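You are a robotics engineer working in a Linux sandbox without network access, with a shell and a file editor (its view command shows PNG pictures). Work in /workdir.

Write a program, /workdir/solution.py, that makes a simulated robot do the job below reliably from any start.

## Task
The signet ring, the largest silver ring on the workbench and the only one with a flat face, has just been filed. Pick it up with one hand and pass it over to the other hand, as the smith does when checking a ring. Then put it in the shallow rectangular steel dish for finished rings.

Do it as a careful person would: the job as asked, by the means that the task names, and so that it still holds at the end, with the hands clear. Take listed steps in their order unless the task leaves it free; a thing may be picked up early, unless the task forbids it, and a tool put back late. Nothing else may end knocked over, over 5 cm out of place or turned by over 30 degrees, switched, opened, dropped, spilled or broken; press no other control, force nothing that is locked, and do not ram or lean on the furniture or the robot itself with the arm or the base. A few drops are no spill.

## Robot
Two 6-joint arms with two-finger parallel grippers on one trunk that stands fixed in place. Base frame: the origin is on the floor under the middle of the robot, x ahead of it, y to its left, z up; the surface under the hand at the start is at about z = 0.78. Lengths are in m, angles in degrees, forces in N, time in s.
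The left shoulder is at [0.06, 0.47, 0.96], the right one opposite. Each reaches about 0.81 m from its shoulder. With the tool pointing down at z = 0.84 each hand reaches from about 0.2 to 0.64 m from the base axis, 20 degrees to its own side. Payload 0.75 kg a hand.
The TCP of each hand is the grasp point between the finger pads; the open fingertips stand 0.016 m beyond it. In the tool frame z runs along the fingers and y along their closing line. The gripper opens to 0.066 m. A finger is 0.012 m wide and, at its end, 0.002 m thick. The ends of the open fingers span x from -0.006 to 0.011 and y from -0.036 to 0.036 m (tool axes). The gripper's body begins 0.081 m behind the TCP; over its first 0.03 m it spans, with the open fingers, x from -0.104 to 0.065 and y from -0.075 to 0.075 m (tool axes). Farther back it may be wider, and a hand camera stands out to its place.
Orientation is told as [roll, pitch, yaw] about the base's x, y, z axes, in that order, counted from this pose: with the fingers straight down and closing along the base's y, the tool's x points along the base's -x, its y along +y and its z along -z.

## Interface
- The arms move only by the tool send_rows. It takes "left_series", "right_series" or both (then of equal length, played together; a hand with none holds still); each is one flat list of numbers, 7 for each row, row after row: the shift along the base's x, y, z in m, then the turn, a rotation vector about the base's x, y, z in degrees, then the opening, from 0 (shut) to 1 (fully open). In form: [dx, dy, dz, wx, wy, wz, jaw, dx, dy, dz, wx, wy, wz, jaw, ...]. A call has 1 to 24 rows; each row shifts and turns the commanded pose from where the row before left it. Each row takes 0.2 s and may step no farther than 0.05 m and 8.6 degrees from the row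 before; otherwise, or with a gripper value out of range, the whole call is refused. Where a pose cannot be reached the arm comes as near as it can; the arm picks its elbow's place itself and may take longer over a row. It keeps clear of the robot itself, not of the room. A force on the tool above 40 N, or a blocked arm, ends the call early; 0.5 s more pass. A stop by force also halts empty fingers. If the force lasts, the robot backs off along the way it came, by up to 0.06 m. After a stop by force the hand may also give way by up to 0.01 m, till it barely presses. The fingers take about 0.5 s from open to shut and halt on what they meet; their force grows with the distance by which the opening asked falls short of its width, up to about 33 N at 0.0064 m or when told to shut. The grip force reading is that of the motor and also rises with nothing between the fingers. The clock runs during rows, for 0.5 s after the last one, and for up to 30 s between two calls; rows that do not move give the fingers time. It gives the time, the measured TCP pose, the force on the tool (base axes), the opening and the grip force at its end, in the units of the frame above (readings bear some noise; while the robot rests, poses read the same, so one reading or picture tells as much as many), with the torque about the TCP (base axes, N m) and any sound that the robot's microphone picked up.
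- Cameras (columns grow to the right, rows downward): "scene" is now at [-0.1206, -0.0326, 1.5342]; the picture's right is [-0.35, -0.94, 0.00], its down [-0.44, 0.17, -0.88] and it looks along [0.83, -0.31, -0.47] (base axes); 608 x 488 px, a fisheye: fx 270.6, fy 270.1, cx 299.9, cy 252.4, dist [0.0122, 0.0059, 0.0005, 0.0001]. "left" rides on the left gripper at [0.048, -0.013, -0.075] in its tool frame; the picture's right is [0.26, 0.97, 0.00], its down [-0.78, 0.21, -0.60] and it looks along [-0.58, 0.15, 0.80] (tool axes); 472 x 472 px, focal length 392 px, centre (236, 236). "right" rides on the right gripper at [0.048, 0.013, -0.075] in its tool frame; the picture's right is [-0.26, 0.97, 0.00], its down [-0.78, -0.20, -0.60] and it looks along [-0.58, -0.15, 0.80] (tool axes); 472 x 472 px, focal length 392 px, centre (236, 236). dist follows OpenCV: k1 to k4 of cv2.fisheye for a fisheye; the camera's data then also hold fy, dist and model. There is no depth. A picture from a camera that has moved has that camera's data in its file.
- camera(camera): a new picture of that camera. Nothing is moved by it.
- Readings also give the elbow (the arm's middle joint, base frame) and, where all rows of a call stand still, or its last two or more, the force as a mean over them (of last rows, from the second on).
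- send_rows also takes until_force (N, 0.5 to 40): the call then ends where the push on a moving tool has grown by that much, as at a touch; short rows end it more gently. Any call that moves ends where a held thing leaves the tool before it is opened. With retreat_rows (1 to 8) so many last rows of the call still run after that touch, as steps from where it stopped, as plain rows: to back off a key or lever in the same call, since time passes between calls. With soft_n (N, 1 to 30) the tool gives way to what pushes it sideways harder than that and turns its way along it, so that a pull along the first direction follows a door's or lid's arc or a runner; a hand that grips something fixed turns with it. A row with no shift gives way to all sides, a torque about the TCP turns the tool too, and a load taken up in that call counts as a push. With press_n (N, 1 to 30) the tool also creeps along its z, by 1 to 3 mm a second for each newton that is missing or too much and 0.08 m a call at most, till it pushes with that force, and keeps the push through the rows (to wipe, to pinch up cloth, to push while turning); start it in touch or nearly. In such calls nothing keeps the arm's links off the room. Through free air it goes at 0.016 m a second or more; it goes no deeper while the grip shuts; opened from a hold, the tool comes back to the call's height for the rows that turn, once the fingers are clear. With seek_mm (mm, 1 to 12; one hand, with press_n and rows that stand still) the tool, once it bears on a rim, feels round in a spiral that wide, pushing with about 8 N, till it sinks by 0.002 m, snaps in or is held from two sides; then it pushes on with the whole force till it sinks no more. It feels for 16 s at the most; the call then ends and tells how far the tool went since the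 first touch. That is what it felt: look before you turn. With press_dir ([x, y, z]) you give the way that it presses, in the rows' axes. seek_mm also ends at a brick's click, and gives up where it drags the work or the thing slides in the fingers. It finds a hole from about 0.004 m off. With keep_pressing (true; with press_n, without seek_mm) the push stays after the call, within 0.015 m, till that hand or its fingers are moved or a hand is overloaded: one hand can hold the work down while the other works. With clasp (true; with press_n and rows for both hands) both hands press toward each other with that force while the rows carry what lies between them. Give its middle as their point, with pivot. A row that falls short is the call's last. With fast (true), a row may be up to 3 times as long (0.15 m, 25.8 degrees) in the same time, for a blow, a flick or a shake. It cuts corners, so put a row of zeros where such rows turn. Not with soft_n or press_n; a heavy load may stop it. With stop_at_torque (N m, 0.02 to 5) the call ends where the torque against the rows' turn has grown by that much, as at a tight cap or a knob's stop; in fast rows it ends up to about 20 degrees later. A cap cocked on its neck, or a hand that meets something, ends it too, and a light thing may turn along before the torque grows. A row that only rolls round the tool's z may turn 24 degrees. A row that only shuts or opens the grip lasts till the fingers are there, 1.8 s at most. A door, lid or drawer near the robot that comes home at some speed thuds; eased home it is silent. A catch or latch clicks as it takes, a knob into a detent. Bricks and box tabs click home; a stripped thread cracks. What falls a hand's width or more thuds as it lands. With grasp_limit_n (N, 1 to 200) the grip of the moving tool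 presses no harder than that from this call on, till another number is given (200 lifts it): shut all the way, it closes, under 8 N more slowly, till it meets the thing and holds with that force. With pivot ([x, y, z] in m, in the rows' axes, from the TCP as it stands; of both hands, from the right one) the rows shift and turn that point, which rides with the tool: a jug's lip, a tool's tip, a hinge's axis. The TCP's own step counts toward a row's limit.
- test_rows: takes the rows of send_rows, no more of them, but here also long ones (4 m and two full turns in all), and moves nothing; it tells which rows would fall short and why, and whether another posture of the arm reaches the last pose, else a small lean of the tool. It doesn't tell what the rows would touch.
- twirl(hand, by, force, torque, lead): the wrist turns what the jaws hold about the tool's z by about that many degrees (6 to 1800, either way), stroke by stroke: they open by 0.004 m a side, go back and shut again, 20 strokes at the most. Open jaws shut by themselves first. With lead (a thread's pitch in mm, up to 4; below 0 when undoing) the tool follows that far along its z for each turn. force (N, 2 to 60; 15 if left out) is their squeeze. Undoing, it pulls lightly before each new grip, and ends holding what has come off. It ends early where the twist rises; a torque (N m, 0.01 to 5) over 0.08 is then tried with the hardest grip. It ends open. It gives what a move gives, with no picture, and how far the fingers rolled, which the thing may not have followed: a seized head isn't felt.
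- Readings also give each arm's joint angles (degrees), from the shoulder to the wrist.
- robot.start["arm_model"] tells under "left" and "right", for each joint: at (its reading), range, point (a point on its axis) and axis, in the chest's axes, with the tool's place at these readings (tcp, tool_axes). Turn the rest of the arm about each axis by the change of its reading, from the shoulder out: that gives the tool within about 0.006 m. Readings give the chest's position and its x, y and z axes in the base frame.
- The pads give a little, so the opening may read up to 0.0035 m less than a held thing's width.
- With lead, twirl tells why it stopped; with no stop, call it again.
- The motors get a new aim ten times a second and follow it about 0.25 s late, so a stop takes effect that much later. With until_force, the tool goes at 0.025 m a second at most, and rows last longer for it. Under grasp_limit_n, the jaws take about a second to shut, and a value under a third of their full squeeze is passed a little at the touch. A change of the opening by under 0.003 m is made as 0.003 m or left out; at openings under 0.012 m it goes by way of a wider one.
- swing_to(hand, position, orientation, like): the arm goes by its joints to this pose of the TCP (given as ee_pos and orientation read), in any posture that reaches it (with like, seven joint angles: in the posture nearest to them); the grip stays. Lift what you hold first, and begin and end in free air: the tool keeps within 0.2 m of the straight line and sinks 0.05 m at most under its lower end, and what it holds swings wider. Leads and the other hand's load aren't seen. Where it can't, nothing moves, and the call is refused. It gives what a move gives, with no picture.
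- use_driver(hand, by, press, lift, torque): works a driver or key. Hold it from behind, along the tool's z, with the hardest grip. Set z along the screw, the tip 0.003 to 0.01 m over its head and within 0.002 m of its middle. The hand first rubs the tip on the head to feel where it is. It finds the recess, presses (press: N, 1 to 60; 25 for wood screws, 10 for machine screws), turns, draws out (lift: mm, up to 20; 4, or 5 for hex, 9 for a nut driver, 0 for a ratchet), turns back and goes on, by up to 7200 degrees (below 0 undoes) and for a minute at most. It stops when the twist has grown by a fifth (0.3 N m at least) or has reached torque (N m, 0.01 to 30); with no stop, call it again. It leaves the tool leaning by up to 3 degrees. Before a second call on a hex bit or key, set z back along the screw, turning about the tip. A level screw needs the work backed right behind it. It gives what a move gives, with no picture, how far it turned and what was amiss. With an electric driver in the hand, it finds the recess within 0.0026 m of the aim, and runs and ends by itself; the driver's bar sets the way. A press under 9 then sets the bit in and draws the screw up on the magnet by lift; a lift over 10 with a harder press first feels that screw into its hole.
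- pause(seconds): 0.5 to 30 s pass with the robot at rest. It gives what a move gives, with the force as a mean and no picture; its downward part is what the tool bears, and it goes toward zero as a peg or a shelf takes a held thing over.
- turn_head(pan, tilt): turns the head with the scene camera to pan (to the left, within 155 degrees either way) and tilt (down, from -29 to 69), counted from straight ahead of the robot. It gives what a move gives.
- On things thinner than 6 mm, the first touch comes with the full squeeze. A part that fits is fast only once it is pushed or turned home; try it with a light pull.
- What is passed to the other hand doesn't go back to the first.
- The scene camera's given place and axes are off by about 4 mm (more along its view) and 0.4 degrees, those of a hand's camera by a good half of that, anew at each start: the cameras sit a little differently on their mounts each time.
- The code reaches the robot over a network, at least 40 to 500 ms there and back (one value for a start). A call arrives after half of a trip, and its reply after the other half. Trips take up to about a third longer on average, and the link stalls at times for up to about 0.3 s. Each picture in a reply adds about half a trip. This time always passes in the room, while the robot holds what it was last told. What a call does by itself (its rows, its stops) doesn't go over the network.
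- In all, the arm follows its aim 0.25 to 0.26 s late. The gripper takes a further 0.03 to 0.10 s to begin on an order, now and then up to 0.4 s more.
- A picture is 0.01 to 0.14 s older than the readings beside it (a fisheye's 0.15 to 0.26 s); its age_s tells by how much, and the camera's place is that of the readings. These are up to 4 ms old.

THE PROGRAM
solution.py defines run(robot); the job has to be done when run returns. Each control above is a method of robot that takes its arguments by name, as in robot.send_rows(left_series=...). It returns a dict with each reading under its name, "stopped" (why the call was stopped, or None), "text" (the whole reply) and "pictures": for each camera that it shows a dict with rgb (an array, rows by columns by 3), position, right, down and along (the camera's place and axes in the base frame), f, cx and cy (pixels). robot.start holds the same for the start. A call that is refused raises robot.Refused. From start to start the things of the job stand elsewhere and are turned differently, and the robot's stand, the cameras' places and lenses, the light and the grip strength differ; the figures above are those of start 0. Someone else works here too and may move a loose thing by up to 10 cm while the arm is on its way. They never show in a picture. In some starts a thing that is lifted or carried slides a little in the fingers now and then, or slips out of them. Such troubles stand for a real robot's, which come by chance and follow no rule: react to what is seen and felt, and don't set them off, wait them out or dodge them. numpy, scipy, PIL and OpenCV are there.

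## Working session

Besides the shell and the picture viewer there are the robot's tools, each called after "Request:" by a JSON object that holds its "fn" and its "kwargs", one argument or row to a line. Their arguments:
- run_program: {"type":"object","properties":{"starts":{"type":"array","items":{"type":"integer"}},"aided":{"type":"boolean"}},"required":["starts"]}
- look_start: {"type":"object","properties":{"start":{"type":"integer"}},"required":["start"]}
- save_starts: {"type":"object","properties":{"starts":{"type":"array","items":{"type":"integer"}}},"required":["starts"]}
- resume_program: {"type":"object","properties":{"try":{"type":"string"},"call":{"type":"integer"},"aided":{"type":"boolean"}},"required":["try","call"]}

Start 0 reads:
t: 0.0
left_ee_pos: [0.3321, 0.1217, 1.0095]
left_orientation: [0.5, 0.4, -0.1]
left_contact_force: [0.1, -0.5, -0.5]
left_torque: [-0.01, -0.03, 0.0]
left_width: 0.0659
left_grasp_force: 0.0
left_joint angles: [52.0, 17.1, 0.0, 76.8, 0.1, 86.8, 51.9]
left_elbow: [0.149, 0.3559, 1.2291]
right_ee_pos: [0.3313, -0.1245, 1.0217]
right_orientation: [-0.6, 0.4, 0.0]
right_contact_force: [-0.8, -0.6, -0.7]
right_torque: [-0.02, 0.02, -0.01]
right_width: 0.0659
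right_grasp_force: 0.0
right_joint angles: [51.9, 16.5, 0.0, 75.3, 0.0, 89.0, 51.8]
right_elbow: [0.1481, -0.3582, 1.2309]
chest position: [-0.0001, -0.0, 0.9601]
chest axes: [[1.0, 0.0, 0.0], [0.0, 1.0, 0.0], [0.0, 0.0, 1.0]]
head pan, tilt: [-20.7, 28.0]
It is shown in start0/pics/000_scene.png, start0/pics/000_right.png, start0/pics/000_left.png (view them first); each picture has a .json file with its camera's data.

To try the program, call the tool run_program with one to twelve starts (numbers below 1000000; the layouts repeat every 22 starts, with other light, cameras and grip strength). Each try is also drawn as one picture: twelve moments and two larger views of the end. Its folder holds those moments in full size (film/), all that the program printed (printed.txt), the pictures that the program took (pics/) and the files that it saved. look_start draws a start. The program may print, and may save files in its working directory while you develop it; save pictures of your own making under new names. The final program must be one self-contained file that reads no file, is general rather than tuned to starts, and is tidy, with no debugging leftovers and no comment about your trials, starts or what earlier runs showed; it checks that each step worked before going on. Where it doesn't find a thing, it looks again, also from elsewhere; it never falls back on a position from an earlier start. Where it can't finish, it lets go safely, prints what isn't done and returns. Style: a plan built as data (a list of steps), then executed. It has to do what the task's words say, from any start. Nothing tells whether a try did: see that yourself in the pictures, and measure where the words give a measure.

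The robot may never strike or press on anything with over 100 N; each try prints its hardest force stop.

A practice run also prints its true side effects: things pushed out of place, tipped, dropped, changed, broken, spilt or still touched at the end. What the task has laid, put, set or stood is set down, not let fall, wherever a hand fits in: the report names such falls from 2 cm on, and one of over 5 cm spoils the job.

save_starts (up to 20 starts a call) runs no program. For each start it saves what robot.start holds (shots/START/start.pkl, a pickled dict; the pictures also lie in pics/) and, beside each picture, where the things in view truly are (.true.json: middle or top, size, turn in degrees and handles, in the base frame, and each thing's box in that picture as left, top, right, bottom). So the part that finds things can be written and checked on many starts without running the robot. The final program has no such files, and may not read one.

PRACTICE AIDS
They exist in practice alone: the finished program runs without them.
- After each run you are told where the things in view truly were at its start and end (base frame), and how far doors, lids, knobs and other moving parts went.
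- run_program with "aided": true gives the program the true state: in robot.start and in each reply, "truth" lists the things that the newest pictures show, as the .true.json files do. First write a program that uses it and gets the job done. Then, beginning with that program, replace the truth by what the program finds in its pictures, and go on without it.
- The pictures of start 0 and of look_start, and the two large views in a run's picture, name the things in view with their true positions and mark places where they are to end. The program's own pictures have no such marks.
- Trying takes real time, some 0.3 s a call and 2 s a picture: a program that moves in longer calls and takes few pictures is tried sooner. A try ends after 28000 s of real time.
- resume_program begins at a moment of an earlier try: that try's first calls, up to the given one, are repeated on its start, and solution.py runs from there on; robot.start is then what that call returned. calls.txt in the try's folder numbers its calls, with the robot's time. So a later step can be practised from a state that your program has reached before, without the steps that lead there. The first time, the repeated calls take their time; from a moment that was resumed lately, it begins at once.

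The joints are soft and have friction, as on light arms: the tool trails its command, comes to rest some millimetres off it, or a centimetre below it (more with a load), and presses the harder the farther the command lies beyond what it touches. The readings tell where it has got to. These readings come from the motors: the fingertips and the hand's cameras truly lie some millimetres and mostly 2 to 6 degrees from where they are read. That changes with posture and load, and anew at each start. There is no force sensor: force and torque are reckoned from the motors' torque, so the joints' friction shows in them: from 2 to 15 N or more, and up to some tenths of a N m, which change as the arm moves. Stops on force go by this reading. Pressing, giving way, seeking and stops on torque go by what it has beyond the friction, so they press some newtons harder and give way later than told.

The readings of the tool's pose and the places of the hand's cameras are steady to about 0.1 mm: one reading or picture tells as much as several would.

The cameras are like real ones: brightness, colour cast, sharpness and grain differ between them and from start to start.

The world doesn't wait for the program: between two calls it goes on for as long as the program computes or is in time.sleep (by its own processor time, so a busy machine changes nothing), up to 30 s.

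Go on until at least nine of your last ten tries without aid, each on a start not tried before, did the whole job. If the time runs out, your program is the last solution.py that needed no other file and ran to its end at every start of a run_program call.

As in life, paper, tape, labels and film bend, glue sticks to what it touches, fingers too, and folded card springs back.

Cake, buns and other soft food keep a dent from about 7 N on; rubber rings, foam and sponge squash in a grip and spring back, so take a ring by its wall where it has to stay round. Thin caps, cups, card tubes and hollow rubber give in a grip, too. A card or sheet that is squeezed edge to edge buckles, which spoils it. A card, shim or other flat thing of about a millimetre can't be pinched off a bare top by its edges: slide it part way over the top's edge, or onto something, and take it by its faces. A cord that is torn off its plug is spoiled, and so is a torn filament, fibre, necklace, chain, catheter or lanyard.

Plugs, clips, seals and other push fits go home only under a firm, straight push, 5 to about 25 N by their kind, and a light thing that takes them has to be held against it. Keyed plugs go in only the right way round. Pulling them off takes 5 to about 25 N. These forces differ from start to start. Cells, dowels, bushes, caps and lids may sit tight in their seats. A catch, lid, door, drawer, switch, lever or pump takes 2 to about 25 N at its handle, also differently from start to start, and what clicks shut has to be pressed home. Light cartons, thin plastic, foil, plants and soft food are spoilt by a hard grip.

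```bash
cd /workdir; ls -laR . | head -50; cat start0/pics/*.json; nproc; free -g; python3 -c "import cv2, numpy, scipy; print(cv2.__version__, numpy.__version__, scipy.__version__)"; pip list 2>/dev/null
```

```text
.:
total 16
drwxr-xr-x  4 agent agent 4096 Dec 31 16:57 .
drwxr-xr-x 22 root  root  4096 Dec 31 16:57 ..
drwxr-xr-x  2 agent agent 4096 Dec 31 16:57 pics
drwxr-xr-x  3 agent agent 4096 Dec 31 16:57 start0

./pics:
total 8
drwxr-xr-x 2 agent agent 4096 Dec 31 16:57 .
drwxr-xr-x 4 agent agent 4096 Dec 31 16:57 ..

./start0:
total 12
drwxr-xr-x 3 agent agent 4096 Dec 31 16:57 .
drwxr-xr-x 4 agent agent 4096 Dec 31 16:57 ..
drwxr-xr-x 2 agent agent 4096 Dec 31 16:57 pics

./start0/pics:
total 988
drwxr-xr-x 2 agent agent   4096 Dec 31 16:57 .
drwxr-xr-x 3 agent agent   4096 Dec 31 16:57 ..
-rw-r--r-- 1 agent agent    197 Jan  1  1970 000_left.json
-rw-r--r-- 1 agent agent 326893 Jan  1  1970 000_left.png
-rw-r--r-- 1 agent agent    200 Jan  1  1970 000_right.json
-rw-r--r-- 1 agent agent 323966 Jan  1  1970 000_right.png
-rw-r--r-- 1 agent agent    274 Jan  1  1970 000_scene.json
-rw-r--r-- 1 agent agent 333413 Jan  1  1970 000_scene.png
{"position": [0.2846, 0.1081, 1.0846], "right": [-0.2554, 0.9668, 0.0095], "down": [0.7807, 0.2004, 0.5919], "along": [0.5703, 0.1585, -0.806], "f": 392.4, "cx": 236.0, "cy": 236.0, "age_s": 0.049}{"position": [0.2833, -0.1114, 1.0965], "right": [0.2547, 0.9669, -0.0134], "down": [0.7806, -0.1974, 0.593], "along": [0.5707, -0.1616, -0.8051], "f": 392.4, "cx": 236.0, "cy": 236.0, "age_s": 0.048}{"position": [-0.1206, -0.0326, 1.5342], "right": [-0.3535, -0.9354, 0.0], "down": [-0.4391, 0.1659, -0.883], "along": [0.826, -0.3121, -0.4694], "f": 270.6, "cx": 299.9, "cy": 252.4, "fy": 270.1, "dist": [0.0122, 0.0059, 0.0005, 0.0001],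 "model": "fisheye", "age_s": 0.216}2
               total        used        free      shared  buff/cache   available
Mem:               3           0           3           0           0           3
Swap:              0           0           0
4.12.0 2.3.5 1.16.1
```

View /workdir/start0/pics/000_scene.png

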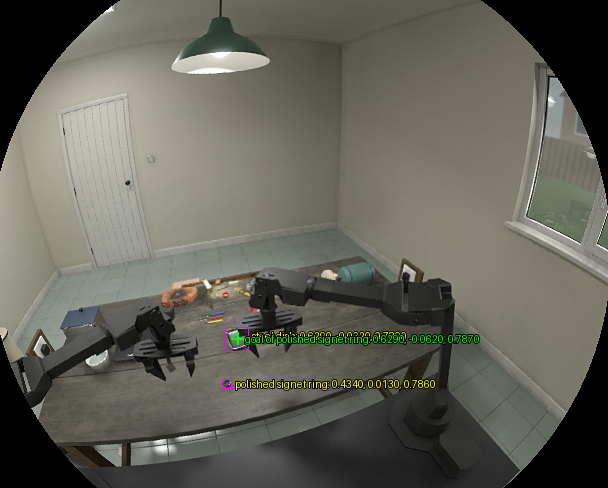

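View /workdir/start0/pics/000_right.png

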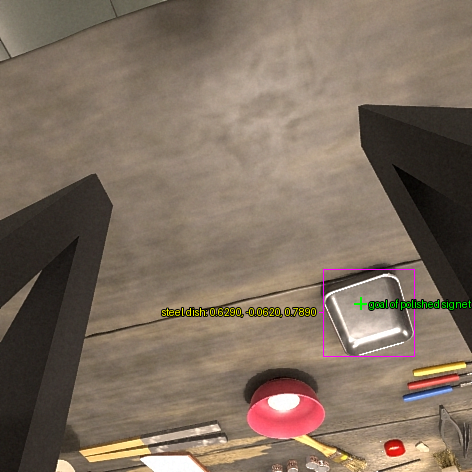

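View /workdir/start0/pics/000_left.png

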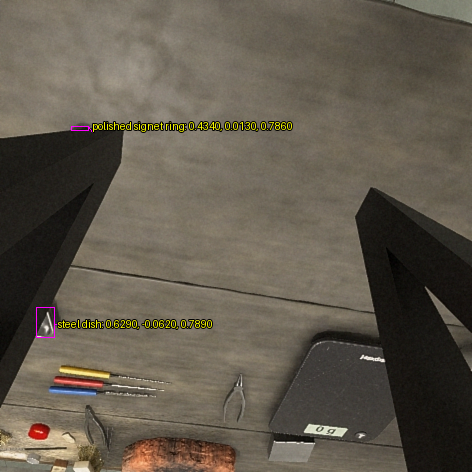

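Request:
{"fn": "save_starts", "kwargs": {
  "starts": [0,1,2,3,4,5,6,7,8,9,10,11,12,13,14,15,16,17,18,19]
}}

```text
shots/0: start.pkl, pics/000_scene.true.json, pics/000_right.true.json, pics/000_left.true.json
shots/1: start.pkl, pics/000_scene.true.json, pics/000_right.true.json, pics/000_left.true.json
shots/2: start.pkl, pics/000_scene.true.json, pics/000_right.true.json, pics/000_left.true.json
shots/3: start.pkl, pics/000_scene.true.json, pics/000_right.true.json, pics/000_left.true.json
shots/4: start.pkl, pics/000_scene.true.json, pics/000_right.true.json, pics/000_left.true.json
shots/5: start.pkl, pics/000_scene.true.json, pics/000_right.true.json, pics/000_left.true.json
shots/6: start.pkl, pics/000_scene.true.json, pics/000_right.true.json, pics/000_left.true.json
shots/7: start.pkl, pics/000_scene.true.json, pics/000_right.true.json, pics/000_left.true.json
shots/8: start.pkl, pics/000_scene.true.json, pics/000_right.true.json, pics/000_left.true.json
shots/9: start.pkl, pics/000_scene.true.json, pics/000_right.true.json, pics/000_left.true.json
shots/10: start.pkl, pics/000_scene.true.json, pics/000_right.true.json, pics/000_left.true.json
shots/11: start.pkl, pics/000_scene.true.json, pics/000_right.true.json, pics/000_left.true.json
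shots/12: start.pkl, pics/000_scene.true.json, pics/000_right.true.json, pics/000_left.true.json
shots/13: start.pkl, pics/000_scene.true.json, pics/000_right.true.json, pics/000_left.true.json
shots/14: start.pkl, pics/000_scene.true.json, pics/000_right.true.json, pics/000_left.true.json
shots/15: start.pkl, pics/000_scene.true.json, pics/000_right.true.json, pics/000_left.true.json
shots/16: start.pkl, pics/000_scene.true.json, pics/000_right.true.json, pics/000_left.true.json
shots/17: start.pkl, pics/000_scene.true.json, pics/000_right.true.json, pics/000_left.true.json
shots/18: start.pkl, pics/000_scene.true.json, pics/000_right.true.json, pics/000_left.true.json
shots/19: start.pkl, pics/000_scene.true.json, pics/000_right.true.json, pics/000_left.true.json
```

Request:
{"fn": "look_start", "kwargs": {
  "start": 1
}}

```text
t: 0.0
left_ee_pos: [0.3523, 0.2254, 1.0108]
left_orientation: [0.4, 0.4, 0.0]
left_contact_force: [-0.5, 0.0, -0.2]
left_torque: [-0.03, -0.02, 0.0]
left_width: 0.0661
left_grasp_force: 0.0
left_joint angles: [39.9, 5.1, 0.0, 93.1, 0.0, 82.3, 39.9]
left_elbow: [0.1258, 0.4148, 1.2531]
right_ee_pos: [0.3806, -0.1731, 0.984]
right_orientation: [-0.5, 0.4, 0.0]
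right_contact_force: [0.0, -1.1, -0.2]
right_torque: [0.05, -0.05, -0.03]
right_width: 0.0661
right_grasp_force: 0.1
right_joint angles: [42.8, 16.7, 0.0, 82.2, 0.0, 81.8, 42.8]
right_elbow: [0.1649, -0.3731, 1.23]
chest position: [0.0001, -0.0001, 0.9601]
chest axes: [[1.0, 0.0, 0.0], [0.0, 1.0, 0.0], [0.0, 0.0, 1.0]]
head pan, tilt: [-20.5, 22.9]
pictures: runs/002_start1/pics/000_scene.png, runs/002_start1/pics/000_right.png, runs/002_start1/pics/000_left.png
```

```bash
cd /workdir; ls -R shots/0 runs; for s in 0 1 2; do for c in scene left right; do cat shots/$s/pics/000_$c.true.json; echo; done; done; python3 -c "
import pickle
d=pickle.load(open('shots/0/start.pkl','rb'))
for k,v in d.items():
    if k=='pictures':
        for c,p in v.items(): print(c,{a:(b if a!='rgb' else b.shape) for a,b in p.items()})
    else: print(k,repr(v))
"
```

```text
runs:
002_start1

runs/002_start1:
pics

runs/002_start1/pics:
000_left.json
000_left.png
000_right.json
000_right.png
000_scene.json
000_scene.png

shots/0:
pics
start.pkl

shots/0/pics:
000_left.json
000_left.png
000_left.true.json
000_right.json
000_right.png
000_right.true.json
000_scene.json
000_scene.png
000_scene.true.json
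{"time_s": 0.0, "things": [{"name": "polished signet ring", "centre": [0.434, 0.013, 0.786], "size": [0.023, 0.023, 0.011], "yaw": 43.0, "tilt": 1, "foot_top_z": [0.78, 0.791], "box": [222, 379, 231, 388]}, {"name": "steel dish", "centre": [0.629, -0.062, 0.789], "size": [0.11, 0.08, 0.018], "yaw": -173.0, "tilt": 0, "foot_top_z": [0.78, 0.798], "box": [225, 327, 248, 351]}]}
{"time_s": 0.0, "things": [{"name": "polished signet ring", "centre": [0.434, 0.013, 0.786], "size": [0.023, 0.023, 0.011], "yaw": 43.0, "tilt": 1, "foot_top_z": [0.78, 0.791], "box": [71, 126, 88, 130]}, {"name": "steel dish", "centre": [0.629, -0.062, 0.789], "size": [0.11, 0.08, 0.018], "yaw": -173.0, "tilt": 0, "foot_top_z": [0.78, 0.798], "box": [36, 307, 54, 337]}]}
{"time_s": 0.0, "things": [{"name": "polished signet ring", "centre": [0.434, 0.013, 0.786], "size": [0.023, 0.023, 0.011], "yaw": 43.0, "tilt": 1, "foot_top_z": [0.78, 0.791]}, {"name": "steel dish", "centre": [0.629, -0.062, 0.789], "size": [0.11, 0.08, 0.018], "yaw": -173.0, "tilt": 0, "foot_top_z": [0.78, 0.798], "box": [323, 269, 414, 356]}]}
{"time_s": 0.0, "things": [{"name": "polished signet ring", "centre": [0.641, 0.146, 0.786], "size": [0.023, 0.023, 0.011], "yaw": -83.0, "tilt": 1, "foot_top_z": [0.78, 0.791]}, {"name": "steel dish", "centre": [0.592, -0.061, 0.789], "size": [0.11, 0.08, 0.018], "yaw": -76.0, "tilt": 0, "foot_top_z": [0.78, 0.798], "box": [222, 356, 257, 382]}, {"name": "polishing mop", "centre": [0.73, -0.333, 0.888], "moves": "turns", "axis": [0.0, 1.0, 0.0], "pivot": [0.73, -0.332, 0.888], "now": -0.0, "shut_open": [0.0, 360.0]}, {"name": "pink plastic bowl", "centre": [0.745, -0.035, 0.8], "size": [0.096, 0.094, 0.041], "yaw": 90.0, "tilt": 0, "foot_top_z": [0.78, 0.821], "box": [214, 330, 238, 351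]}, {"name": "borax cake", "centre": [0.745, -0.035, 0.794], "size": [0.042, 0.042, 0.014], "yaw": 90.0, "tilt": 0, "foot_top_z": [0.787, 0.801], "box": [221, 339, 232, 347]}]}
{"time_s": 0.0, "things": [{"name": "polished signet ring", "centre": [0.641, 0.146, 0.786], "size": [0.023, 0.023, 0.011], "yaw": -83.0, "tilt": 1, "foot_top_z": [0.78, 0.791], "box": [85, 280, 111, 302]}, {"name": "steel dish", "centre": [0.592, -0.061, 0.789], "size": [0.11, 0.08, 0.018], "yaw": -76.0, "tilt": 0, "foot_top_z": [0.78, 0.798]}, {"name": "polishing mop", "centre": [0.73, -0.333, 0.888], "moves": "turns", "axis": [0.0, 1.0, 0.0], "pivot": [0.73, -0.332, 0.888], "now": -0.0, "shut_open": [0.0, 360.0]}, {"name": "pink plastic bowl", "centre": [0.745, -0.035, 0.8], "size": [0.096, 0.094, 0.041], "yaw": 90.0, "tilt": 0, "foot_top_z": [0.78, 0.821]}, {"name": "borax cake", "centre": [0.745, -0.035, 0.794], "size": [0.042, 0.042, 0.014], "yaw": 90.0, "tilt": 0, "foot_top_z": [0.787, 0.801]}]}
{"time_s": 0.0, "things": [{"name": "polished signet ring", "centre": [0.641, 0.146, 0.786], "size": [0.023, 0.023, 0.011], "yaw": -83.0, "tilt": 1, "foot_top_z": [0.78, 0.791]}, {"name": "steel dish", "centre": [0.592, -0.061, 0.789], "size": [0.11, 0.08, 0.018], "yaw": -76.0, "tilt": 0, "foot_top_z": [0.78, 0.798], "box": [358, 232, 435, 311]}, {"name": "polishing mop", "centre": [0.73, -0.333, 0.888], "moves": "turns", "axis": [0.0, 1.0, 0.0], "pivot": [0.73, -0.332, 0.888], "now": -0.0, "shut_open": [0.0, 360.0], "box": [155, 429, 212, 472]}, {"name": "pink plastic bowl", "centre": [0.745, -0.035, 0.8], "size": [0.096, 0.094, 0.041], "yaw": 90.0, "tilt": 0, "foot_top_z": [0.78, 0.821], "box": [417, 336, 472, 409]}, {"name": "borax cake", "centre": [0.745, -0.035, 0.794], "size": [0.042, 0.042, 0.014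], "yaw": 90.0, "tilt": 0, "foot_top_z": [0.787, 0.801], "box": [437, 356, 472, 376]}]}
{"time_s": 0.0, "things": [{"name": "polished signet ring", "centre": [0.487, -0.036, 0.786], "size": [0.023, 0.023, 0.011], "yaw": 150.0, "tilt": 1, "foot_top_z": [0.78, 0.791]}, {"name": "steel dish", "centre": [0.607, -0.231, 0.789], "size": [0.11, 0.08, 0.018], "yaw": -13.0, "tilt": 0, "foot_top_z": [0.78, 0.798], "box": [248, 276, 272, 299]}]}
{"time_s": 0.0, "things": [{"name": "polished signet ring", "centre": [0.487, -0.036, 0.786], "size": [0.023, 0.023, 0.011], "yaw": 150.0, "tilt": 1, "foot_top_z": [0.78, 0.791], "box": [93, 144, 117, 175]}, {"name": "steel dish", "centre": [0.607, -0.231, 0.789], "size": [0.11, 0.08, 0.018], "yaw": -13.0, "tilt": 0, "foot_top_z": [0.78, 0.798]}]}
{"time_s": 0.0, "things": [{"name": "polished signet ring", "centre": [0.487, -0.036, 0.786], "size": [0.023, 0.023, 0.011], "yaw": 150.0, "tilt": 1, "foot_top_z": [0.78, 0.791]}, {"name": "steel dish", "centre": [0.607, -0.231, 0.789], "size": [0.11, 0.08, 0.018], "yaw": -13.0, "tilt": 0, "foot_top_z": [0.78, 0.798], "box": [317, 228, 398, 305]}]}
stopped None
text 't: 0.0\nleft_ee_pos: [0.3321, 0.1217, 1.0095]\nleft_orientation: [0.5, 0.4, -0.1]\nleft_contact_force: [0.1, -0.5, -0.5]\nleft_torque: [-0.01, -0.03, 0.0]\nleft_width: 0.0659\nleft_grasp_force: 0.0\nleft_joint angles: [52.0, 17.1, 0.0, 76.8, 0.1, 86.8, 51.9]\nleft_elbow: [0.149, 0.3559, 1.2291]\nright_ee_pos: [0.3313, -0.1245, 1.0217]\nright_orientation: [-0.6, 0.4, 0.0]\nright_contact_force: [-0.8, -0.6, -0.7]\nright_torque: [-0.02, 0.02, -0.01]\nright_width: 0.0659\nright_grasp_force: 0.0\nright_joint angles: [51.9, 16.5, 0.0, 75.3, 0.0, 89.0, 51.8]\nright_elbow: [0.1481, -0.3582, 1.2309]\nchest position: [-0.0001, -0.0, 0.9601]\nchest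 axes: [[1.0, 0.0, 0.0], [0.0, 1.0, 0.0], [0.0, 0.0, 1.0]]\nhead pan, tilt: [-20.7, 28.0]'
t 0.0
left_ee_pos [0.3321, 0.1217, 1.0095]
left_orientation [0.5, 0.4, -0.1]
left_contact_force [0.1, -0.5, -0.5]
left_torque [-0.01, -0.03, 0.0]
left_width 0.0659
left_grasp_force 0.0
left_joint angles [52.0, 17.1, 0.0, 76.8, 0.1, 86.8, 51.9]
left_elbow [0.149, 0.3559, 1.2291]
right_ee_pos [0.3313, -0.1245, 1.0217]
right_orientation [-0.6, 0.4, 0.0]
right_contact_force [-0.8, -0.6, -0.7]
right_torque [-0.02, 0.02, -0.01]
right_width 0.0659
right_grasp_force 0.0
right_joint angles [51.9, 16.5, 0.0, 75.3, 0.0, 89.0, 51.8]
right_elbow [0.1481, -0.3582, 1.2309]
chest position [-0.0001, -0.0, 0.9601]
chest axes [[1.0, 0.0, 0.0], [0.0, 1.0, 0.0], [0.0, 0.0, 1.0]]
head pan, tilt [-20.7, 28.0]
scene {'position': array([-0.1206, -0.0326,  1.5342]), 'right': array([-0.3535, -0.9354,  0.    ]), 'down': array([-0.4391,  0.1659, -0.883 ]), 'along': array([ 0.826 , -0.3121, -0.4694]), 'f': 270.6, 'cx': 299.9, 'cy': 252.4, 'fy': 270.1, 'dist': array([0.0122, 0.0059, 0.0005, 0.0001]), 'model': 'fisheye', 'age_s': 0.216, 'rgb': (488, 608, 3)}
right {'position': array([ 0.2833, -0.1114,  1.0965]), 'right': array([ 0.2547,  0.9669, -0.0134]), 'down': array([ 0.7806, -0.1974,  0.593 ]), 'along': array([ 0.5707, -0.1616, -0.8051]), 'f': 392.4, 'cx': 236.0, 'cy': 236.0, 'age_s': 0.048, 'rgb': (472, 472, 3)}
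left {'position': array([0.2846, 0.1081, 1.0846]), 'right': array([-0.2554,  0.9668,  0.0095]), 'down': array([0.7807, 0.2004, 0.5919]), 'along': array([ 0.5703,  0.1585, -0.806 ]), 'f': 392.4, 'cx': 236.0, 'cy': 236.0, 'age_s': 0.049, 'rgb': (472, 472, 3)}
arm_model {'left': {'at': [51.96, 17.06, 0.01, 76.79, 0.07, 86.83, 51.86], 'range': [[-175.0, 175.0], [-104.0, 70.0], [0.0, 0.0], [2.0, 178.0], [-175.0, 175.0], [-105.0, 126.0], [-175.0, 175.0]], 'point': [[0.06, 0.47, -0.0481], [0.06, 0.47, 0.0], [0.06, 0.47, 0.0], [0.1493, 0.3559, 0.2693], [0.2722, 0.1987, 0.2559], [0.3337, 0.1201, 0.2492], [0.3329, 0.121, 0.1445]], 'axis': [[0.0, 0.0, -1.0], [0.7876, 0.6162, 0.0], [0.0, 0.0, 0.0], [0.7876, 0.6162, 0.0], [-0.6148, 0.7859, 0.0671], [0.7876, 0.6162, -0.0012], [0.0082, -0.0086, 0.9999]], 'slides': [False, False, False, False, False, False, False], 'tcp': [0.3322, 0.1218, 0.0495], 'tool_axes': [[-1.0, 0.001, 0.0074], [0.0011, 1.0, 0.0086], [-0.0074, 0.0086, -0.9999]]}, 'right': {'at': [51.87, 16.47, 0.0, 75.31, -0.03, 89.0, 51.79], 'range': [[-175.0, 175.0], [-104.0, 70.0], [0.0, 0.0], [2.0, 178.0], [-175.0, 175.0], [-105.0, 126.0], [-175.0, 175.0]], 'point': [[0.06, -0.47, -0.048], [0.06, -0.47, 0.0], [0.06, -0.47, 0.0], [0.1478, -0.3582, 0.2708], [0.2712, -0.2009, 0.2646], [0.3329, -0.1223, 0.2615], [0.3321, -0.1234, 0.1567]], 'axis': [[0.0, 0.0, 1.0], [-0.7866, 0.6174, 0.0], [0.0, 0.0, 0.0], [-0.7866, 0.6174, 0.0], [0.6172, 0.7862, -0.0311], [-0.7866, 0.6174, -0.0006], [-0.008, -0.0111, -0.9999]], 'slides': [False, False, False, False, False, False, False], 'tcp': [0.3314, -0.1245, 0.0617], 'tool_axes': [[-1.0, -0.0006, 0.0072], [-0.0007, 0.9999, -0.0111], [-0.0072, -0.0111, -0.9999]]}}
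```

Request:
{"fn": "save_starts", "kwargs": {
  "starts": [20,21,22,23,24,25,26,27,28,29,30,31,32,33,34,35,36,37,38,39]
}}

```text
shots/20: start.pkl, pics/000_scene.true.json, pics/000_right.true.json, pics/000_left.true.json
shots/21: start.pkl, pics/000_scene.true.json, pics/000_right.true.json, pics/000_left.true.json
shots/22: start.pkl, pics/000_scene.true.json, pics/000_right.true.json, pics/000_left.true.json
shots/23: start.pkl, pics/000_scene.true.json, pics/000_right.true.json, pics/000_left.true.json
shots/24: start.pkl, pics/000_scene.true.json, pics/000_right.true.json, pics/000_left.true.json
shots/25: start.pkl, pics/000_scene.true.json, pics/000_right.true.json, pics/000_left.true.json
shots/26: start.pkl, pics/000_scene.true.json, pics/000_right.true.json, pics/000_left.true.json
shots/27: start.pkl, pics/000_scene.true.json, pics/000_right.true.json, pics/000_left.true.json
shots/28: start.pkl, pics/000_scene.true.json, pics/000_right.true.json, pics/000_left.true.json
shots/29: start.pkl, pics/000_scene.true.json, pics/000_right.true.json, pics/000_left.true.json
shots/30: start.pkl, pics/000_scene.true.json, pics/000_right.true.json, pics/000_left.true.json
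shots/31: start.pkl, pics/000_scene.true.json, pics/000_right.true.json, pics/000_left.true.json
shots/32: start.pkl, pics/000_scene.true.json, pics/000_right.true.json, pics/000_left.true.json
shots/33: start.pkl, pics/000_scene.true.json, pics/000_right.true.json, pics/000_left.true.json
shots/34: start.pkl, pics/000_scene.true.json, pics/000_right.true.json, pics/000_left.true.json
shots/35: start.pkl, pics/000_scene.true.json, pics/000_right.true.json, pics/000_left.true.json
shots/36: start.pkl, pics/000_scene.true.json, pics/000_right.true.json, pics/000_left.true.json
shots/37: start.pkl, pics/000_scene.true.json, pics/000_right.true.json, pics/000_left.true.json
shots/38: start.pkl, pics/000_scene.true.json, pics/000_right.true.json, pics/000_left.true.json
shots/39: start.pkl, pics/000_scene.true.json, pics/000_right.true.json, pics/000_left.true.json
```

```bash
cd /workdir; python3 -c "
import json,pickle
for s in range(40):
    d=json.load(open(f'shots/{s}/pics/000_scene.true.json'))
    st=pickle.load(open(f'shots/{s}/start.pkl','rb'))
    print(s, st['left_ee_pos'],st['right_ee_pos'],st['head pan, tilt'], st['pictures']['scene']['position'], st['chest position'])
    for t in d['things']:
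        print('    ',t['name'],t.get('centre'),t.get('size'),t.get('yaw'),t.get('tilt'),t.get('foot_top_z'))
" | head -150
```

```text
0 [0.3321, 0.1217, 1.0095] [0.3313, -0.1245, 1.0217] [-20.7, 28.0] [-0.1206 -0.0326  1.5342] [-0.0001, -0.0, 0.9601]
     polished signet ring [0.434, 0.013, 0.786] [0.023, 0.023, 0.011] 43.0 1 [0.78, 0.791]
     steel dish [0.629, -0.062, 0.789] [0.11, 0.08, 0.018] -173.0 0 [0.78, 0.798]
1 [0.3523, 0.2254, 1.0108] [0.3806, -0.1731, 0.984] [-20.5, 22.9] [-0.1192 -0.0328  1.5424] [0.0001, -0.0001, 0.9601]
     polished signet ring [0.641, 0.146, 0.786] [0.023, 0.023, 0.011] -83.0 1 [0.78, 0.791]
     steel dish [0.592, -0.061, 0.789] [0.11, 0.08, 0.018] -76.0 0 [0.78, 0.798]
     polishing mop [0.73, -0.333, 0.888] None None None None
     pink plastic bowl [0.745, -0.035, 0.8] [0.096, 0.094, 0.041] 90.0 0 [0.78, 0.821]
     borax cake [0.745, -0.035, 0.794] [0.042, 0.042, 0.014] 90.0 0 [0.787, 0.801]
2 [0.3519, 0.0408, 1.0243] [0.3301, -0.297, 1.0736] [-27.0, 37.3] [-0.1289 -0.0398  1.5195] [0.0001, -0.0002, 0.9601]
     polished signet ring [0.487, -0.036, 0.786] [0.023, 0.023, 0.011] 150.0 1 [0.78, 0.791]
     steel dish [0.607, -0.231, 0.789] [0.11, 0.08, 0.018] -13.0 0 [0.78, 0.798]
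3 [0.3527, 0.029, 0.9815] [0.4564, -0.3884, 1.0451] [6.1, 41.8] [-0.1228  0.009   1.5129] [0.0001, 0.0001, 0.96]
     steel dish [0.594, -0.172, 0.789] [0.11, 0.08, 0.018] 30.0 0 [0.78, 0.798]
     polishing mop [0.73, -0.533, 0.888] None None None None
     pink plastic bowl [0.745, -0.235, 0.8] [0.096, 0.094, 0.041] 90.0 0 [0.78, 0.821]
     borax cake [0.745, -0.235, 0.794] [0.042, 0.042, 0.014] 90.0 0 [0.787, 0.801]
     fine emery stick [0.796, -0.449, 0.783] [0.221, 0.017, 0.007] 91.0 0 [0.78, 0.787]
     bench polisher [0.73, -0.67, 0.859] [0.156, 0.125, 0.158] 90.0 0 [0.78, 0.938]
4 [0.3183, 0.7276, 1.059] [0.3272, -0.1355, 1.0112] [-7.1, 37.6] [-0.1201 -0.0108  1.5191] [-0.0001, -0.0, 0.96]
     steel dish [0.636, -0.081, 0.789] [0.11, 0.08, 0.018] -2.0 0 [0.78, 0.798]
     ultrasonic bath plug [0.68, 0.838, 0.885] [0.036, 0.04, 0.043] 0.0 90 [0.865, 0.905]
5 [0.4093, 0.2217, 1.0112] [0.3273, -0.1354, 1.0561] [-27.7, 62.9] [-0.1505 -0.0297  1.4852] [0.0001, -0.0, 0.9601]
     polished signet ring [0.637, 0.132, 0.786] [0.023, 0.023, 0.011] 95.0 1 [0.78, 0.791]
     steel dish [0.597, -0.061, 0.789] [0.11, 0.08, 0.018] 119.0 0 [0.78, 0.798]
     square needle file [0.761, 0.204, 0.783] [0.144, 0.008, 0.008] 88.0 0 [0.779, 0.788]
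     round needle file [0.783, 0.196, 0.783] [0.144, 0.008, 0.008] 91.0 0 [0.779, 0.788]
6 [0.3365, 0.1118, 1.0442] [0.2654, -0.1171, 1.0669] [-6.0, 42.7] [-0.1234 -0.0088  1.5115] [-0.0, 0.0001, 0.9598]
     polished signet ring [0.506, 0.174, 0.786] [0.023, 0.023, 0.011] -56.0 1 [0.78, 0.791]
     steel dish [0.598, -0.243, 0.789] [0.11, 0.08, 0.018] 157.0 0 [0.78, 0.798]
7 [0.3523, 0.2251, 1.0392] [0.3379, -0.1068, 0.9836] [-21.2, 68.8] [-0.1545 -0.0204  1.479 ] [-0.0, -0.0, 0.9602]
     polished signet ring [0.488, 0.121, 0.786] [0.023, 0.023, 0.011] 62.0 1 [0.78, 0.791]
     steel dish [0.585, -0.03, 0.789] [0.11, 0.08, 0.018] -132.0 0 [0.78, 0.798]
     white rinse bowl [0.625, 0.455, 0.805] [0.1, 0.098, 0.051] 90.0 0 [0.78, 0.831]
8 [0.3424, 0.0902, 0.9829] [0.311, -0.1705, 1.0601] [12.5, 41.2] [-0.1239  0.0185  1.5136] [-0.0002, 0.0001, 0.9599]
     polished signet ring [0.552, 0.1, 0.786] [0.023, 0.023, 0.011] 65.0 1 [0.78, 0.791]
     steel dish [0.607, -0.175, 0.789] [0.11, 0.08, 0.018] -109.0 0 [0.78, 0.798]
9 [0.2695, 0.108, 1.0885] [0.3531, -0.2234, 1.0287] [11.7, 28.1] [-0.1167  0.0186  1.534 ] [0.0001, -0.0, 0.9599]
     polished signet ring [0.529, 0.1, 0.786] [0.023, 0.023, 0.011] -97.0 1 [0.78, 0.791]
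     steel dish [0.587, -0.205, 0.789] [0.11, 0.08, 0.018] 21.0 0 [0.78, 0.798]
10 [0.2819, 0.0692, 1.0559] [0.35, -0.2292, 1.0078] [-4.1, 25.7] [-0.1142 -0.0066  1.5379] [0.0002, -0.0, 0.9599]
     steel dish [0.606, -0.109, 0.789] [0.11, 0.08, 0.018] 173.0 0 [0.78, 0.798]
11 [0.3291, 0.1315, 1.0532] [0.3713, -0.1926, 1.0282] [22.5, 55.1] [-0.1398  0.0278  1.4944] [0.0001, -0.0, 0.9601]
     steel dish [0.664, -0.094, 0.789] [0.11, 0.08, 0.018] 156.0 0 [0.78, 0.798]
     pink plastic bowl [0.745, -0.235, 0.8] [0.096, 0.094, 0.041] 90.0 0 [0.78, 0.821]
     borax cake [0.745, -0.235, 0.794] [0.042, 0.042, 0.014] 90.0 0 [0.787, 0.801]
12 [0.3526, 0.6829, 0.9765] [0.3623, -0.2088, 1.0074] [-28.0, 30.5] [-0.1264 -0.0428  1.5302] [0.0, 0.0, 0.9597]
     polished signet ring [0.521, 0.066, 0.786] [0.023, 0.023, 0.011] 19.0 1 [0.78, 0.791]
     steel dish [0.611, -0.202, 0.789] [0.11, 0.08, 0.018] -118.0 0 [0.78, 0.798]
     ultrasonic bath plug [0.63, 0.638, 0.885] [0.036, 0.04, 0.043] 0.0 90 [0.865, 0.905]
     ultrasonic bath cord [0.657, 0.57, 0.796] None None None None
     white rinse bowl [0.625, 0.405, 0.805] [0.1, 0.098, 0.051] 90.0 0 [0.78, 0.831]
13 [0.3626, 0.2089, 1.0508] [0.3429, -0.087, 1.0149] [6.2, 66.0] [-0.1474  0.0065  1.4818] [-0.0001, -0.0, 0.9599]
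     polished signet ring [0.661, 0.117, 0.786] [0.023, 0.023, 0.011] 3.0 1 [0.78, 0.791]
     steel dish [0.596, -0.012, 0.789] [0.11, 0.08, 0.018] -113.0 0 [0.78, 0.798]
14 [0.3029, 0.1845, 1.074] [0.2663, -0.1149, 1.0863] [-6.6, 41.7] [-0.1229 -0.0097  1.5129] [0.0, 0.0, 0.96]
     polished signet ring [0.577, 0.125, 0.786] [0.023, 0.023, 0.011] -147.0 1 [0.78, 0.791]
     steel dish [0.599, -0.07, 0.789] [0.11, 0.08, 0.018] -5.0 0 [0.78, 0.798]
15 [0.3336, 0.1207, 1.0482] [0.316, -0.1605, 1.0944] [-34.4, 24.3] [-0.1299 -0.0527  1.5401] [-0.0, -0.0, 0.96]
     polished signet ring [0.544, 0.012, 0.786] [0.023, 0.023, 0.011] -28.0 1 [0.78, 0.791]
     steel dish [0.596, -0.137, 0.789] [0.11, 0.08, 0.018] 96.0 0 [0.78, 0.798]
16 [0.3257, 0.7167, 1.0087] [0.3867, -0.1575, 0.9837] [-17.9, 19.6] [-0.1173 -0.0291  1.548 ] [0.0, 0.0002, 0.9599]
     steel dish [0.613, -0.117, 0.789] [0.11, 0.08, 0.018] -77.0 0 [0.78, 0.798]
     ultrasonic bath plug [0.63, 0.788, 0.885] [0.036, 0.04, 0.043] 0.0 90 [0.865, 0.905]
     ultrasonic bath cord [0.656, 0.721, 0.796] None None None None
     white rinse bowl [0.625, 0.555, 0.805] [0.1, 0.098, 0.051] 90.0 0 [0.78, 0.831]
     pink plastic bowl [0.745, -0.135, 0.8] [0.096, 0.094, 0.041] 90.0 0 [0.78, 0.821]
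     borax cake [0.745, -0.135, 0.794] [0.042, 0.042, 0.014] 90.0 0 [0.787, 0.801]
     polishing mop [0.73, -0.433, 0.888] None None None None
17 [0.3494, 0.2302, 1.0479] [0.3272, -0.1353, 1.0353] [27.3, 25.0] [-0.1242  0.0428  1.5391] [0.0, 0.0, 0.9601]
     polished signet ring [0.666, 0.154, 0.786] [0.023, 0.023, 0.011] -145.0 1 [0.78, 0.791]
     steel dish [0.59, -0.028, 0.789] [0.11, 0.08, 0.018] 96.0 0 [0.78, 0.798]
18 [0.3201, 0.7237, 1.0238] [0.2674, -0.1121, 1.0715] [-21.5, 65.1] [-0.1501 -0.0225  1.4828] [-0.0001, -0.0001, 0.9601]
     steel dish [0.596, -0.083, 0.789] [0.11, 0.08, 0.018] 35.0 0 [0.78, 0.798]
     ultrasonic bath plug [0.63, 0.788, 0.885] [0.036, 0.04, 0.043] 0.0 90 [0.865, 0.905]
     ultrasonic bath cord [0.657, 0.72, 0.796] None None None None
     white rinse bowl [0.625, 0.555, 0.805] [0.1, 0.098, 0.051] 90.0 0 [0.78, 0.831]
19 [0.3312, 0.1251, 0.9838] [0.3251, -0.1401, 1.0073] [9.3, 34.6] [-0.1189  0.0145  1.5237] [-0.0001, -0.0001, 0.9599]
     polished signet ring [0.548, -0.001, 0.786] [0.023, 0.023, 0.011] 72.0 1 [0.78, 0.791]
     steel dish [0.625, -0.088, 0.789] [0.11, 0.08, 0.018] -2.0 0 [0.78, 0.798]
20 [0.3465, 0.0723, 1.0189] [0.3153, -0.161, 1.0419] [-18.6, 27.1] [-0.1192 -0.0296  1.5358] [0.0, -0.0001, 0.96]
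     polished signet ring [0.511, -0.01, 0.786] [0.023, 0.023, 0.011] -52.0 1 [0.78, 0.791]
     steel dish [0.647, -0.109, 0.789] [0.11, 0.08, 0.018] 91.0 0 [0.78, 0.798]
21 [0.3233, 0.145, 1.0074] [0.3191, -0.1542, 1.0297] [-8.7, 28.3] [-0.1158 -0.014   1.5338] [0.0001, 0.0001, 0.9602]
     polished signet ring [0.523, 0.044, 0.786] [0.023, 0.023, 0.011] 30.0 1 [0.78, 0.791]
     steel dish [0.67, -0.091, 0.789] [0.11, 0.08, 0.018] -156.0 0 [0.78, 0.798]
22 [0.3329, 0.1202, 1.0414] [0.3144, -0.1635, 1.0975] [-22.6, 32.4] [-0.1235 -0.0348  1.5272] [-0.0002, -0.0001, 0.9598]
     polished signet ring [0.434, 0.013, 0.786] [0.023, 0.023, 0.011] 43.0 1 [0.78, 0.791]
     steel dish [0.629, -0.062, 0.789] [0.11, 0.08, 0.018] -173.0 0 [0.78, 0.798]
23 [0.3607, 0.2116, 1.0079] [0.3344, -0.1165, 1.0076] [25.4, 43.4] [-0.1316  0.0359  1.5105] [-0.0, -0.0, 0.9598]
     polished signet ring [0.641, 0.146, 0.786] [0.023, 0.023, 0.011] -83.0 1 [0.78, 0.791]
     steel dish [0.592, -0.061, 0.789] [0.11, 0.08, 0.018] -76.0 0 [0.78, 0.798]
24 [0.349, 0.0596, 0.9819] [0.3404, -0.2426, 1.038] [-24.5, 65.6] [-0.1521 -0.0251  1.4822] [0.0, -0.0, 0.96]
     steel dish [0.607, -0.231, 0.789] [0.11, 0.08, 0.018] -13.0 0 [0.78, 0.798]
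25 [0.2832, 0.0643, 1.06] [0.3603, -0.2132, 1.0491] [-21.7, 34.9] [-0.1242 -0.0329  1.5232] [0.0001, -0.0, 0.9598]
     polished signet ring [0.448, -0.066, 0.786] [0.023, 0.023, 0.011] -167.0 1 [0.78, 0.791]
     steel dish [0.594, -0.172, 0.789] [0.11, 0.08, 0.018] 30.0 0 [0.78, 0.798]
26 [0.3168, 0.7267, 1.0148] [0.3878, -0.1562, 0.9837] [7.2, 36.5] [-0.1195  0.011   1.5208] [-0.0001, 0.0001, 0.9598]
     steel dish [0.636, -0.081, 0.789] [0.11, 0.08, 0.018] -2.0 0 [0.78, 0.798]
     ultrasonic bath plug [0.68, 0.838, 0.885] [0.036, 0.04, 0.043] 0.0 90 [0.865, 0.905]
     white rinse bowl [0.675, 0.605, 0.805] [0.1, 0.098, 0.051] 90.0 0 [0.78, 0.831]
27 [0.3205, 0.1507, 1.0622] [0.3345, -0.1165, 1.0373] [-26.9, 52.3] [-0.1396 -0.0343  1.498 ] [-0.0001, 0.0001, 0.96]
     polished signet ring [0.637, 0.133, 0.786] [0.023, 0.023, 0.011] 95.0 1 [0.78, 0.791]
     steel dish [0.597, -0.061, 0.789] [0.11, 0.08, 0.018] 119.0 0 [0.78, 0.798]
28 [0.3423, 0.6992, 1.0396] [0.3587, -0.2149, 1.013] [23.5, 55.1] [-0.1403  0.0289  1.4945] [-0.0002, 0.0001, 0.96]
     steel dish [0.598, -0.243, 0.789] [0.11, 0.08, 0.018] 157.0 0 [0.78, 0.798]
     ultrasonic bath plug [0.63, 0.738, 0.885] [0.036, 0.04, 0.043] 0.0 90 [0.865, 0.905]
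     ultrasonic bath cord [0.657, 0.67, 0.796] None None None None
     white rinse bowl [0.625, 0.505, 0.805] [0.1, 0.098, 0.051] 90.0 0 [0.78, 0.831]
     pink plastic bowl [0.745, -0.185, 0.8] [0.096, 0.094, 0.041] 90.0 0 [0.78, 0.821]
     borax cake [0.745, -0.185, 0.794] [0.042, 0.042, 0.014] 90.0 0 [0.787, 0.801]
29 [0.2618, 0.1249, 1.0732] [0.2691, -0.1087, 1.0676] [-4.6, 37.6] [-0.1198 -0.007   1.5191] [0.0001, -0.0002, 0.96]
     polished signet ring [0.488, 0.121, 0.786] [0.023, 0.023, 0.011] 62.0 1 [0.78, 0.791]
     steel dish [0.585, -0.03, 0.789] [0.11, 0.08, 0.018] -132.0 0 [0.78, 0.798]
30 [0.3273, 0.1359, 1.0425] [0.2596, -0.1304, 1.1001] [11.6, 34.4] [-0.1194  0.0179  1.5241] [-0.0002, 0.0001, 0.9602]
     polished signet ring [0.552, 0.1, 0.786] [0.023, 0.023, 0.011] 65.0 1 [0.78, 0.791]
     steel dish [0.607, -0.175, 0.789] [0.11, 0.08, 0.018] -109.0 0 [0.78, 0.798]
31 [0.3476, 0.6896, 0.9724] [0.3814, -0.171, 0.9842] [-21.8, 68.8] [-0.1547 -0.0209  1.479 ] [0.0002, -0.0001, 0.9599]
     steel dish [0.587, -0.205, 0.789] [0.11, 0.08, 0.018] 21.0 0 [0.78, 0.798]
     ultrasonic bath plug [0.63, 0.688, 0.885] [0.036, 0.04, 0.043] 0.0 90 [0.865, 0.905]
     ultrasonic bath cord [0.657, 0.62, 0.796] None None None None
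     white rinse bowl [0.625, 0.455, 0.805] [0.1, 0.098, 0.051] 90.0 0 [0.78, 0.831]
     pink plastic bowl [0.745, -0.235, 0.8] [0.096, 0.094, 0.041] 90.0 0 [0.78, 0.821]
     borax cake [0.745, -0.235, 0.794] [0.042, 0.042, 0.014] 90.0 0 [0.787, 0.801]
     square needle file [0.761, 0.004, 0.783] [0.144, 0.008, 0.008] 88.0 0 [0.779, 0.788]
32 [0.2799, 0.077, 1.0696] [0.4138, -0.316, 1.055] [-9.7, 67.7] [-0.15   -0.0097  1.4801] [0.0001, -0.0001, 0.9599]
     steel dish [0.606, -0.109, 0.789] [0.11, 0.08, 0.018] 173.0 0 [0.78, 0.798]
     polishing mop [0.73, -0.533, 0.888] None None None None
     pink plastic bowl [0.745, -0.235, 0.8] [0.096, 0.094, 0.041] 90.0 0 [0.78, 0.821]
     borax cake [0.745, -0.235, 0.794] [0.042, 0.042, 0.014] 90.0 0 [0.787, 0.801]
33 [0.3398, 0.0993, 0.983] [0.3136, -0.165, 1.0504] [-10.2, 53.3] [-0.1336 -0.0132  1.4969] [-0.0001, -0.0002, 0.96]
     steel dish [0.664, -0.094, 0.789] [0.11, 0.08, 0.018] 156.0 0 [0.78, 0.798]
34 [0.3325, 0.1225, 1.0475] [0.3785, -0.1776, 0.9839] [-15.4, 56.3] [-0.1381 -0.019   1.4929] [-0.0002, -0.0, 0.9599]
     polished signet ring [0.521, 0.066, 0.786] [0.023, 0.023, 0.011] 19.0 1 [0.78, 0.791]
     steel dish [0.611, -0.202, 0.789] [0.11, 0.08, 0.018] -118.0 0 [0.78, 0.798]
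     pink plastic bowl [0.745, -0.285, 0.8] [0.096, 0.094, 0.041] 90.0 0 [0.78, 0.821]
     borax cake [0.745, -0.285, 0.794] [0.042, 0.042, 0.014] 90.0 0 [0.787, 0.801]
     square needle file [0.761, -0.046, 0.783] [0.144, 0.008, 0.008] 88.0 0 [0.779, 0.788]
35 [0.3, 0.1891, 1.0946] [0.2759, -0.0884, 1.0573] [30.9, 55.8] [-0.1452  0.0369  1.4936] [-0.0002, -0.0, 0.9599]
     polished signet ring [0.661, 0.117, 0.786] [0.023, 0.023, 0.011] 3.0 1 [0.78, 0.791]
     steel dish [0.596, -0.012, 0.789] [0.11, 0.08, 0.018] -113.0 0 [0.78, 0.798]
36 [0.3054, 0.1802, 1.1022] [0.2695, -0.1068, 1.0875] [-30.6, 59.6] [-0.1487 -0.0344  1.4889] [0.0, 0.0, 0.96]
     polished signet ring [0.577, 0.125, 0.786] [0.023, 0.023, 0.011] -147.0 1 [0.78, 0.791]
     steel dish [0.599, -0.07, 0.789] [0.11, 0.08, 0.018] -5.0 0 [0.78, 0.798]
37 [0.3392, 0.1015, 1.0192] [0.3726, -0.1894, 1.007] [-26.8, 68.0] [-0.1557 -0.0259  1.4798] [0.0, -0.0001, 0.9601]
     polished signet ring [0.544, 0.012, 0.786] [0.023, 0.023, 0.011] -28.0 1 [0.78, 0.791]
     steel dish [0.596, -0.137, 0.789] [0.11, 0.08, 0.018] 96.0 0 [0.78, 0.798]
     pink plastic bowl [0.745, -0.235, 0.8] [0.096, 0.094, 0.041] 90.0 0 [0.78, 0.821]
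     borax cake [0.745, -0.235, 0.794] [0.042, 0.042, 0.014] 90.0 0 [0.787, 0.801]
38 [0.3346, 0.1144, 0.9836] [0.2748, -0.0913, 1.0655] [-30.8, 37.3] [-0.1316 -0.0449  1.5196] [0.0, 0.0001, 0.96]
```

```bash
cd /workdir; mkdir -p viz; cat > montage.py <<'E'
import sys,cv2,numpy as np
def montage(files,out,cols=4,scale=1.0,labels=None):
    ims=[cv2.imread(f) if isinstance(f,str) else f for f in files]
    h=max(i.shape[0] for i in ims);w=max(i.shape[1] for i in ims)
    rows=(len(ims)+cols-1)//cols
    M=np.zeros((rows*h,cols*w,3),np.uint8)
    for k,i in enumerate(ims):
        r,c=divmod(k,cols)
        M[r*h:r*h+i.shape[0],c*w:c*w+i.shape[1]]=i
        l=labels[k] if labels else (files[k][-28:] if isinstance(files[k],str) else str(k))
        cv2.putText(M,l,(c*w+3,r*h+14),0,0.45,(0,255,255),1)
    if scale!=1: M=cv2.resize(M,None,fx=scale,fy=scale,interpolation=cv2.INTER_AREA if scale<1 else cv2.INTER_CUBIC)
    cv2.imwrite(out,M)
if __name__=='__main__':
    montage(sys.argv[4:],sys.argv[1],int(sys.argv[2]),float(sys.argv[3]))
E
python3 montage.py viz/a.png 3 1 shots/{1,2,3,4,5,7}/pics/000_scene.png; python3 montage.py viz/b.png 4 1 shots/{1,2,3,5,6,7,8,9,13,14,15,17}/pics/000_left.png
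```

```text
(no output)
```

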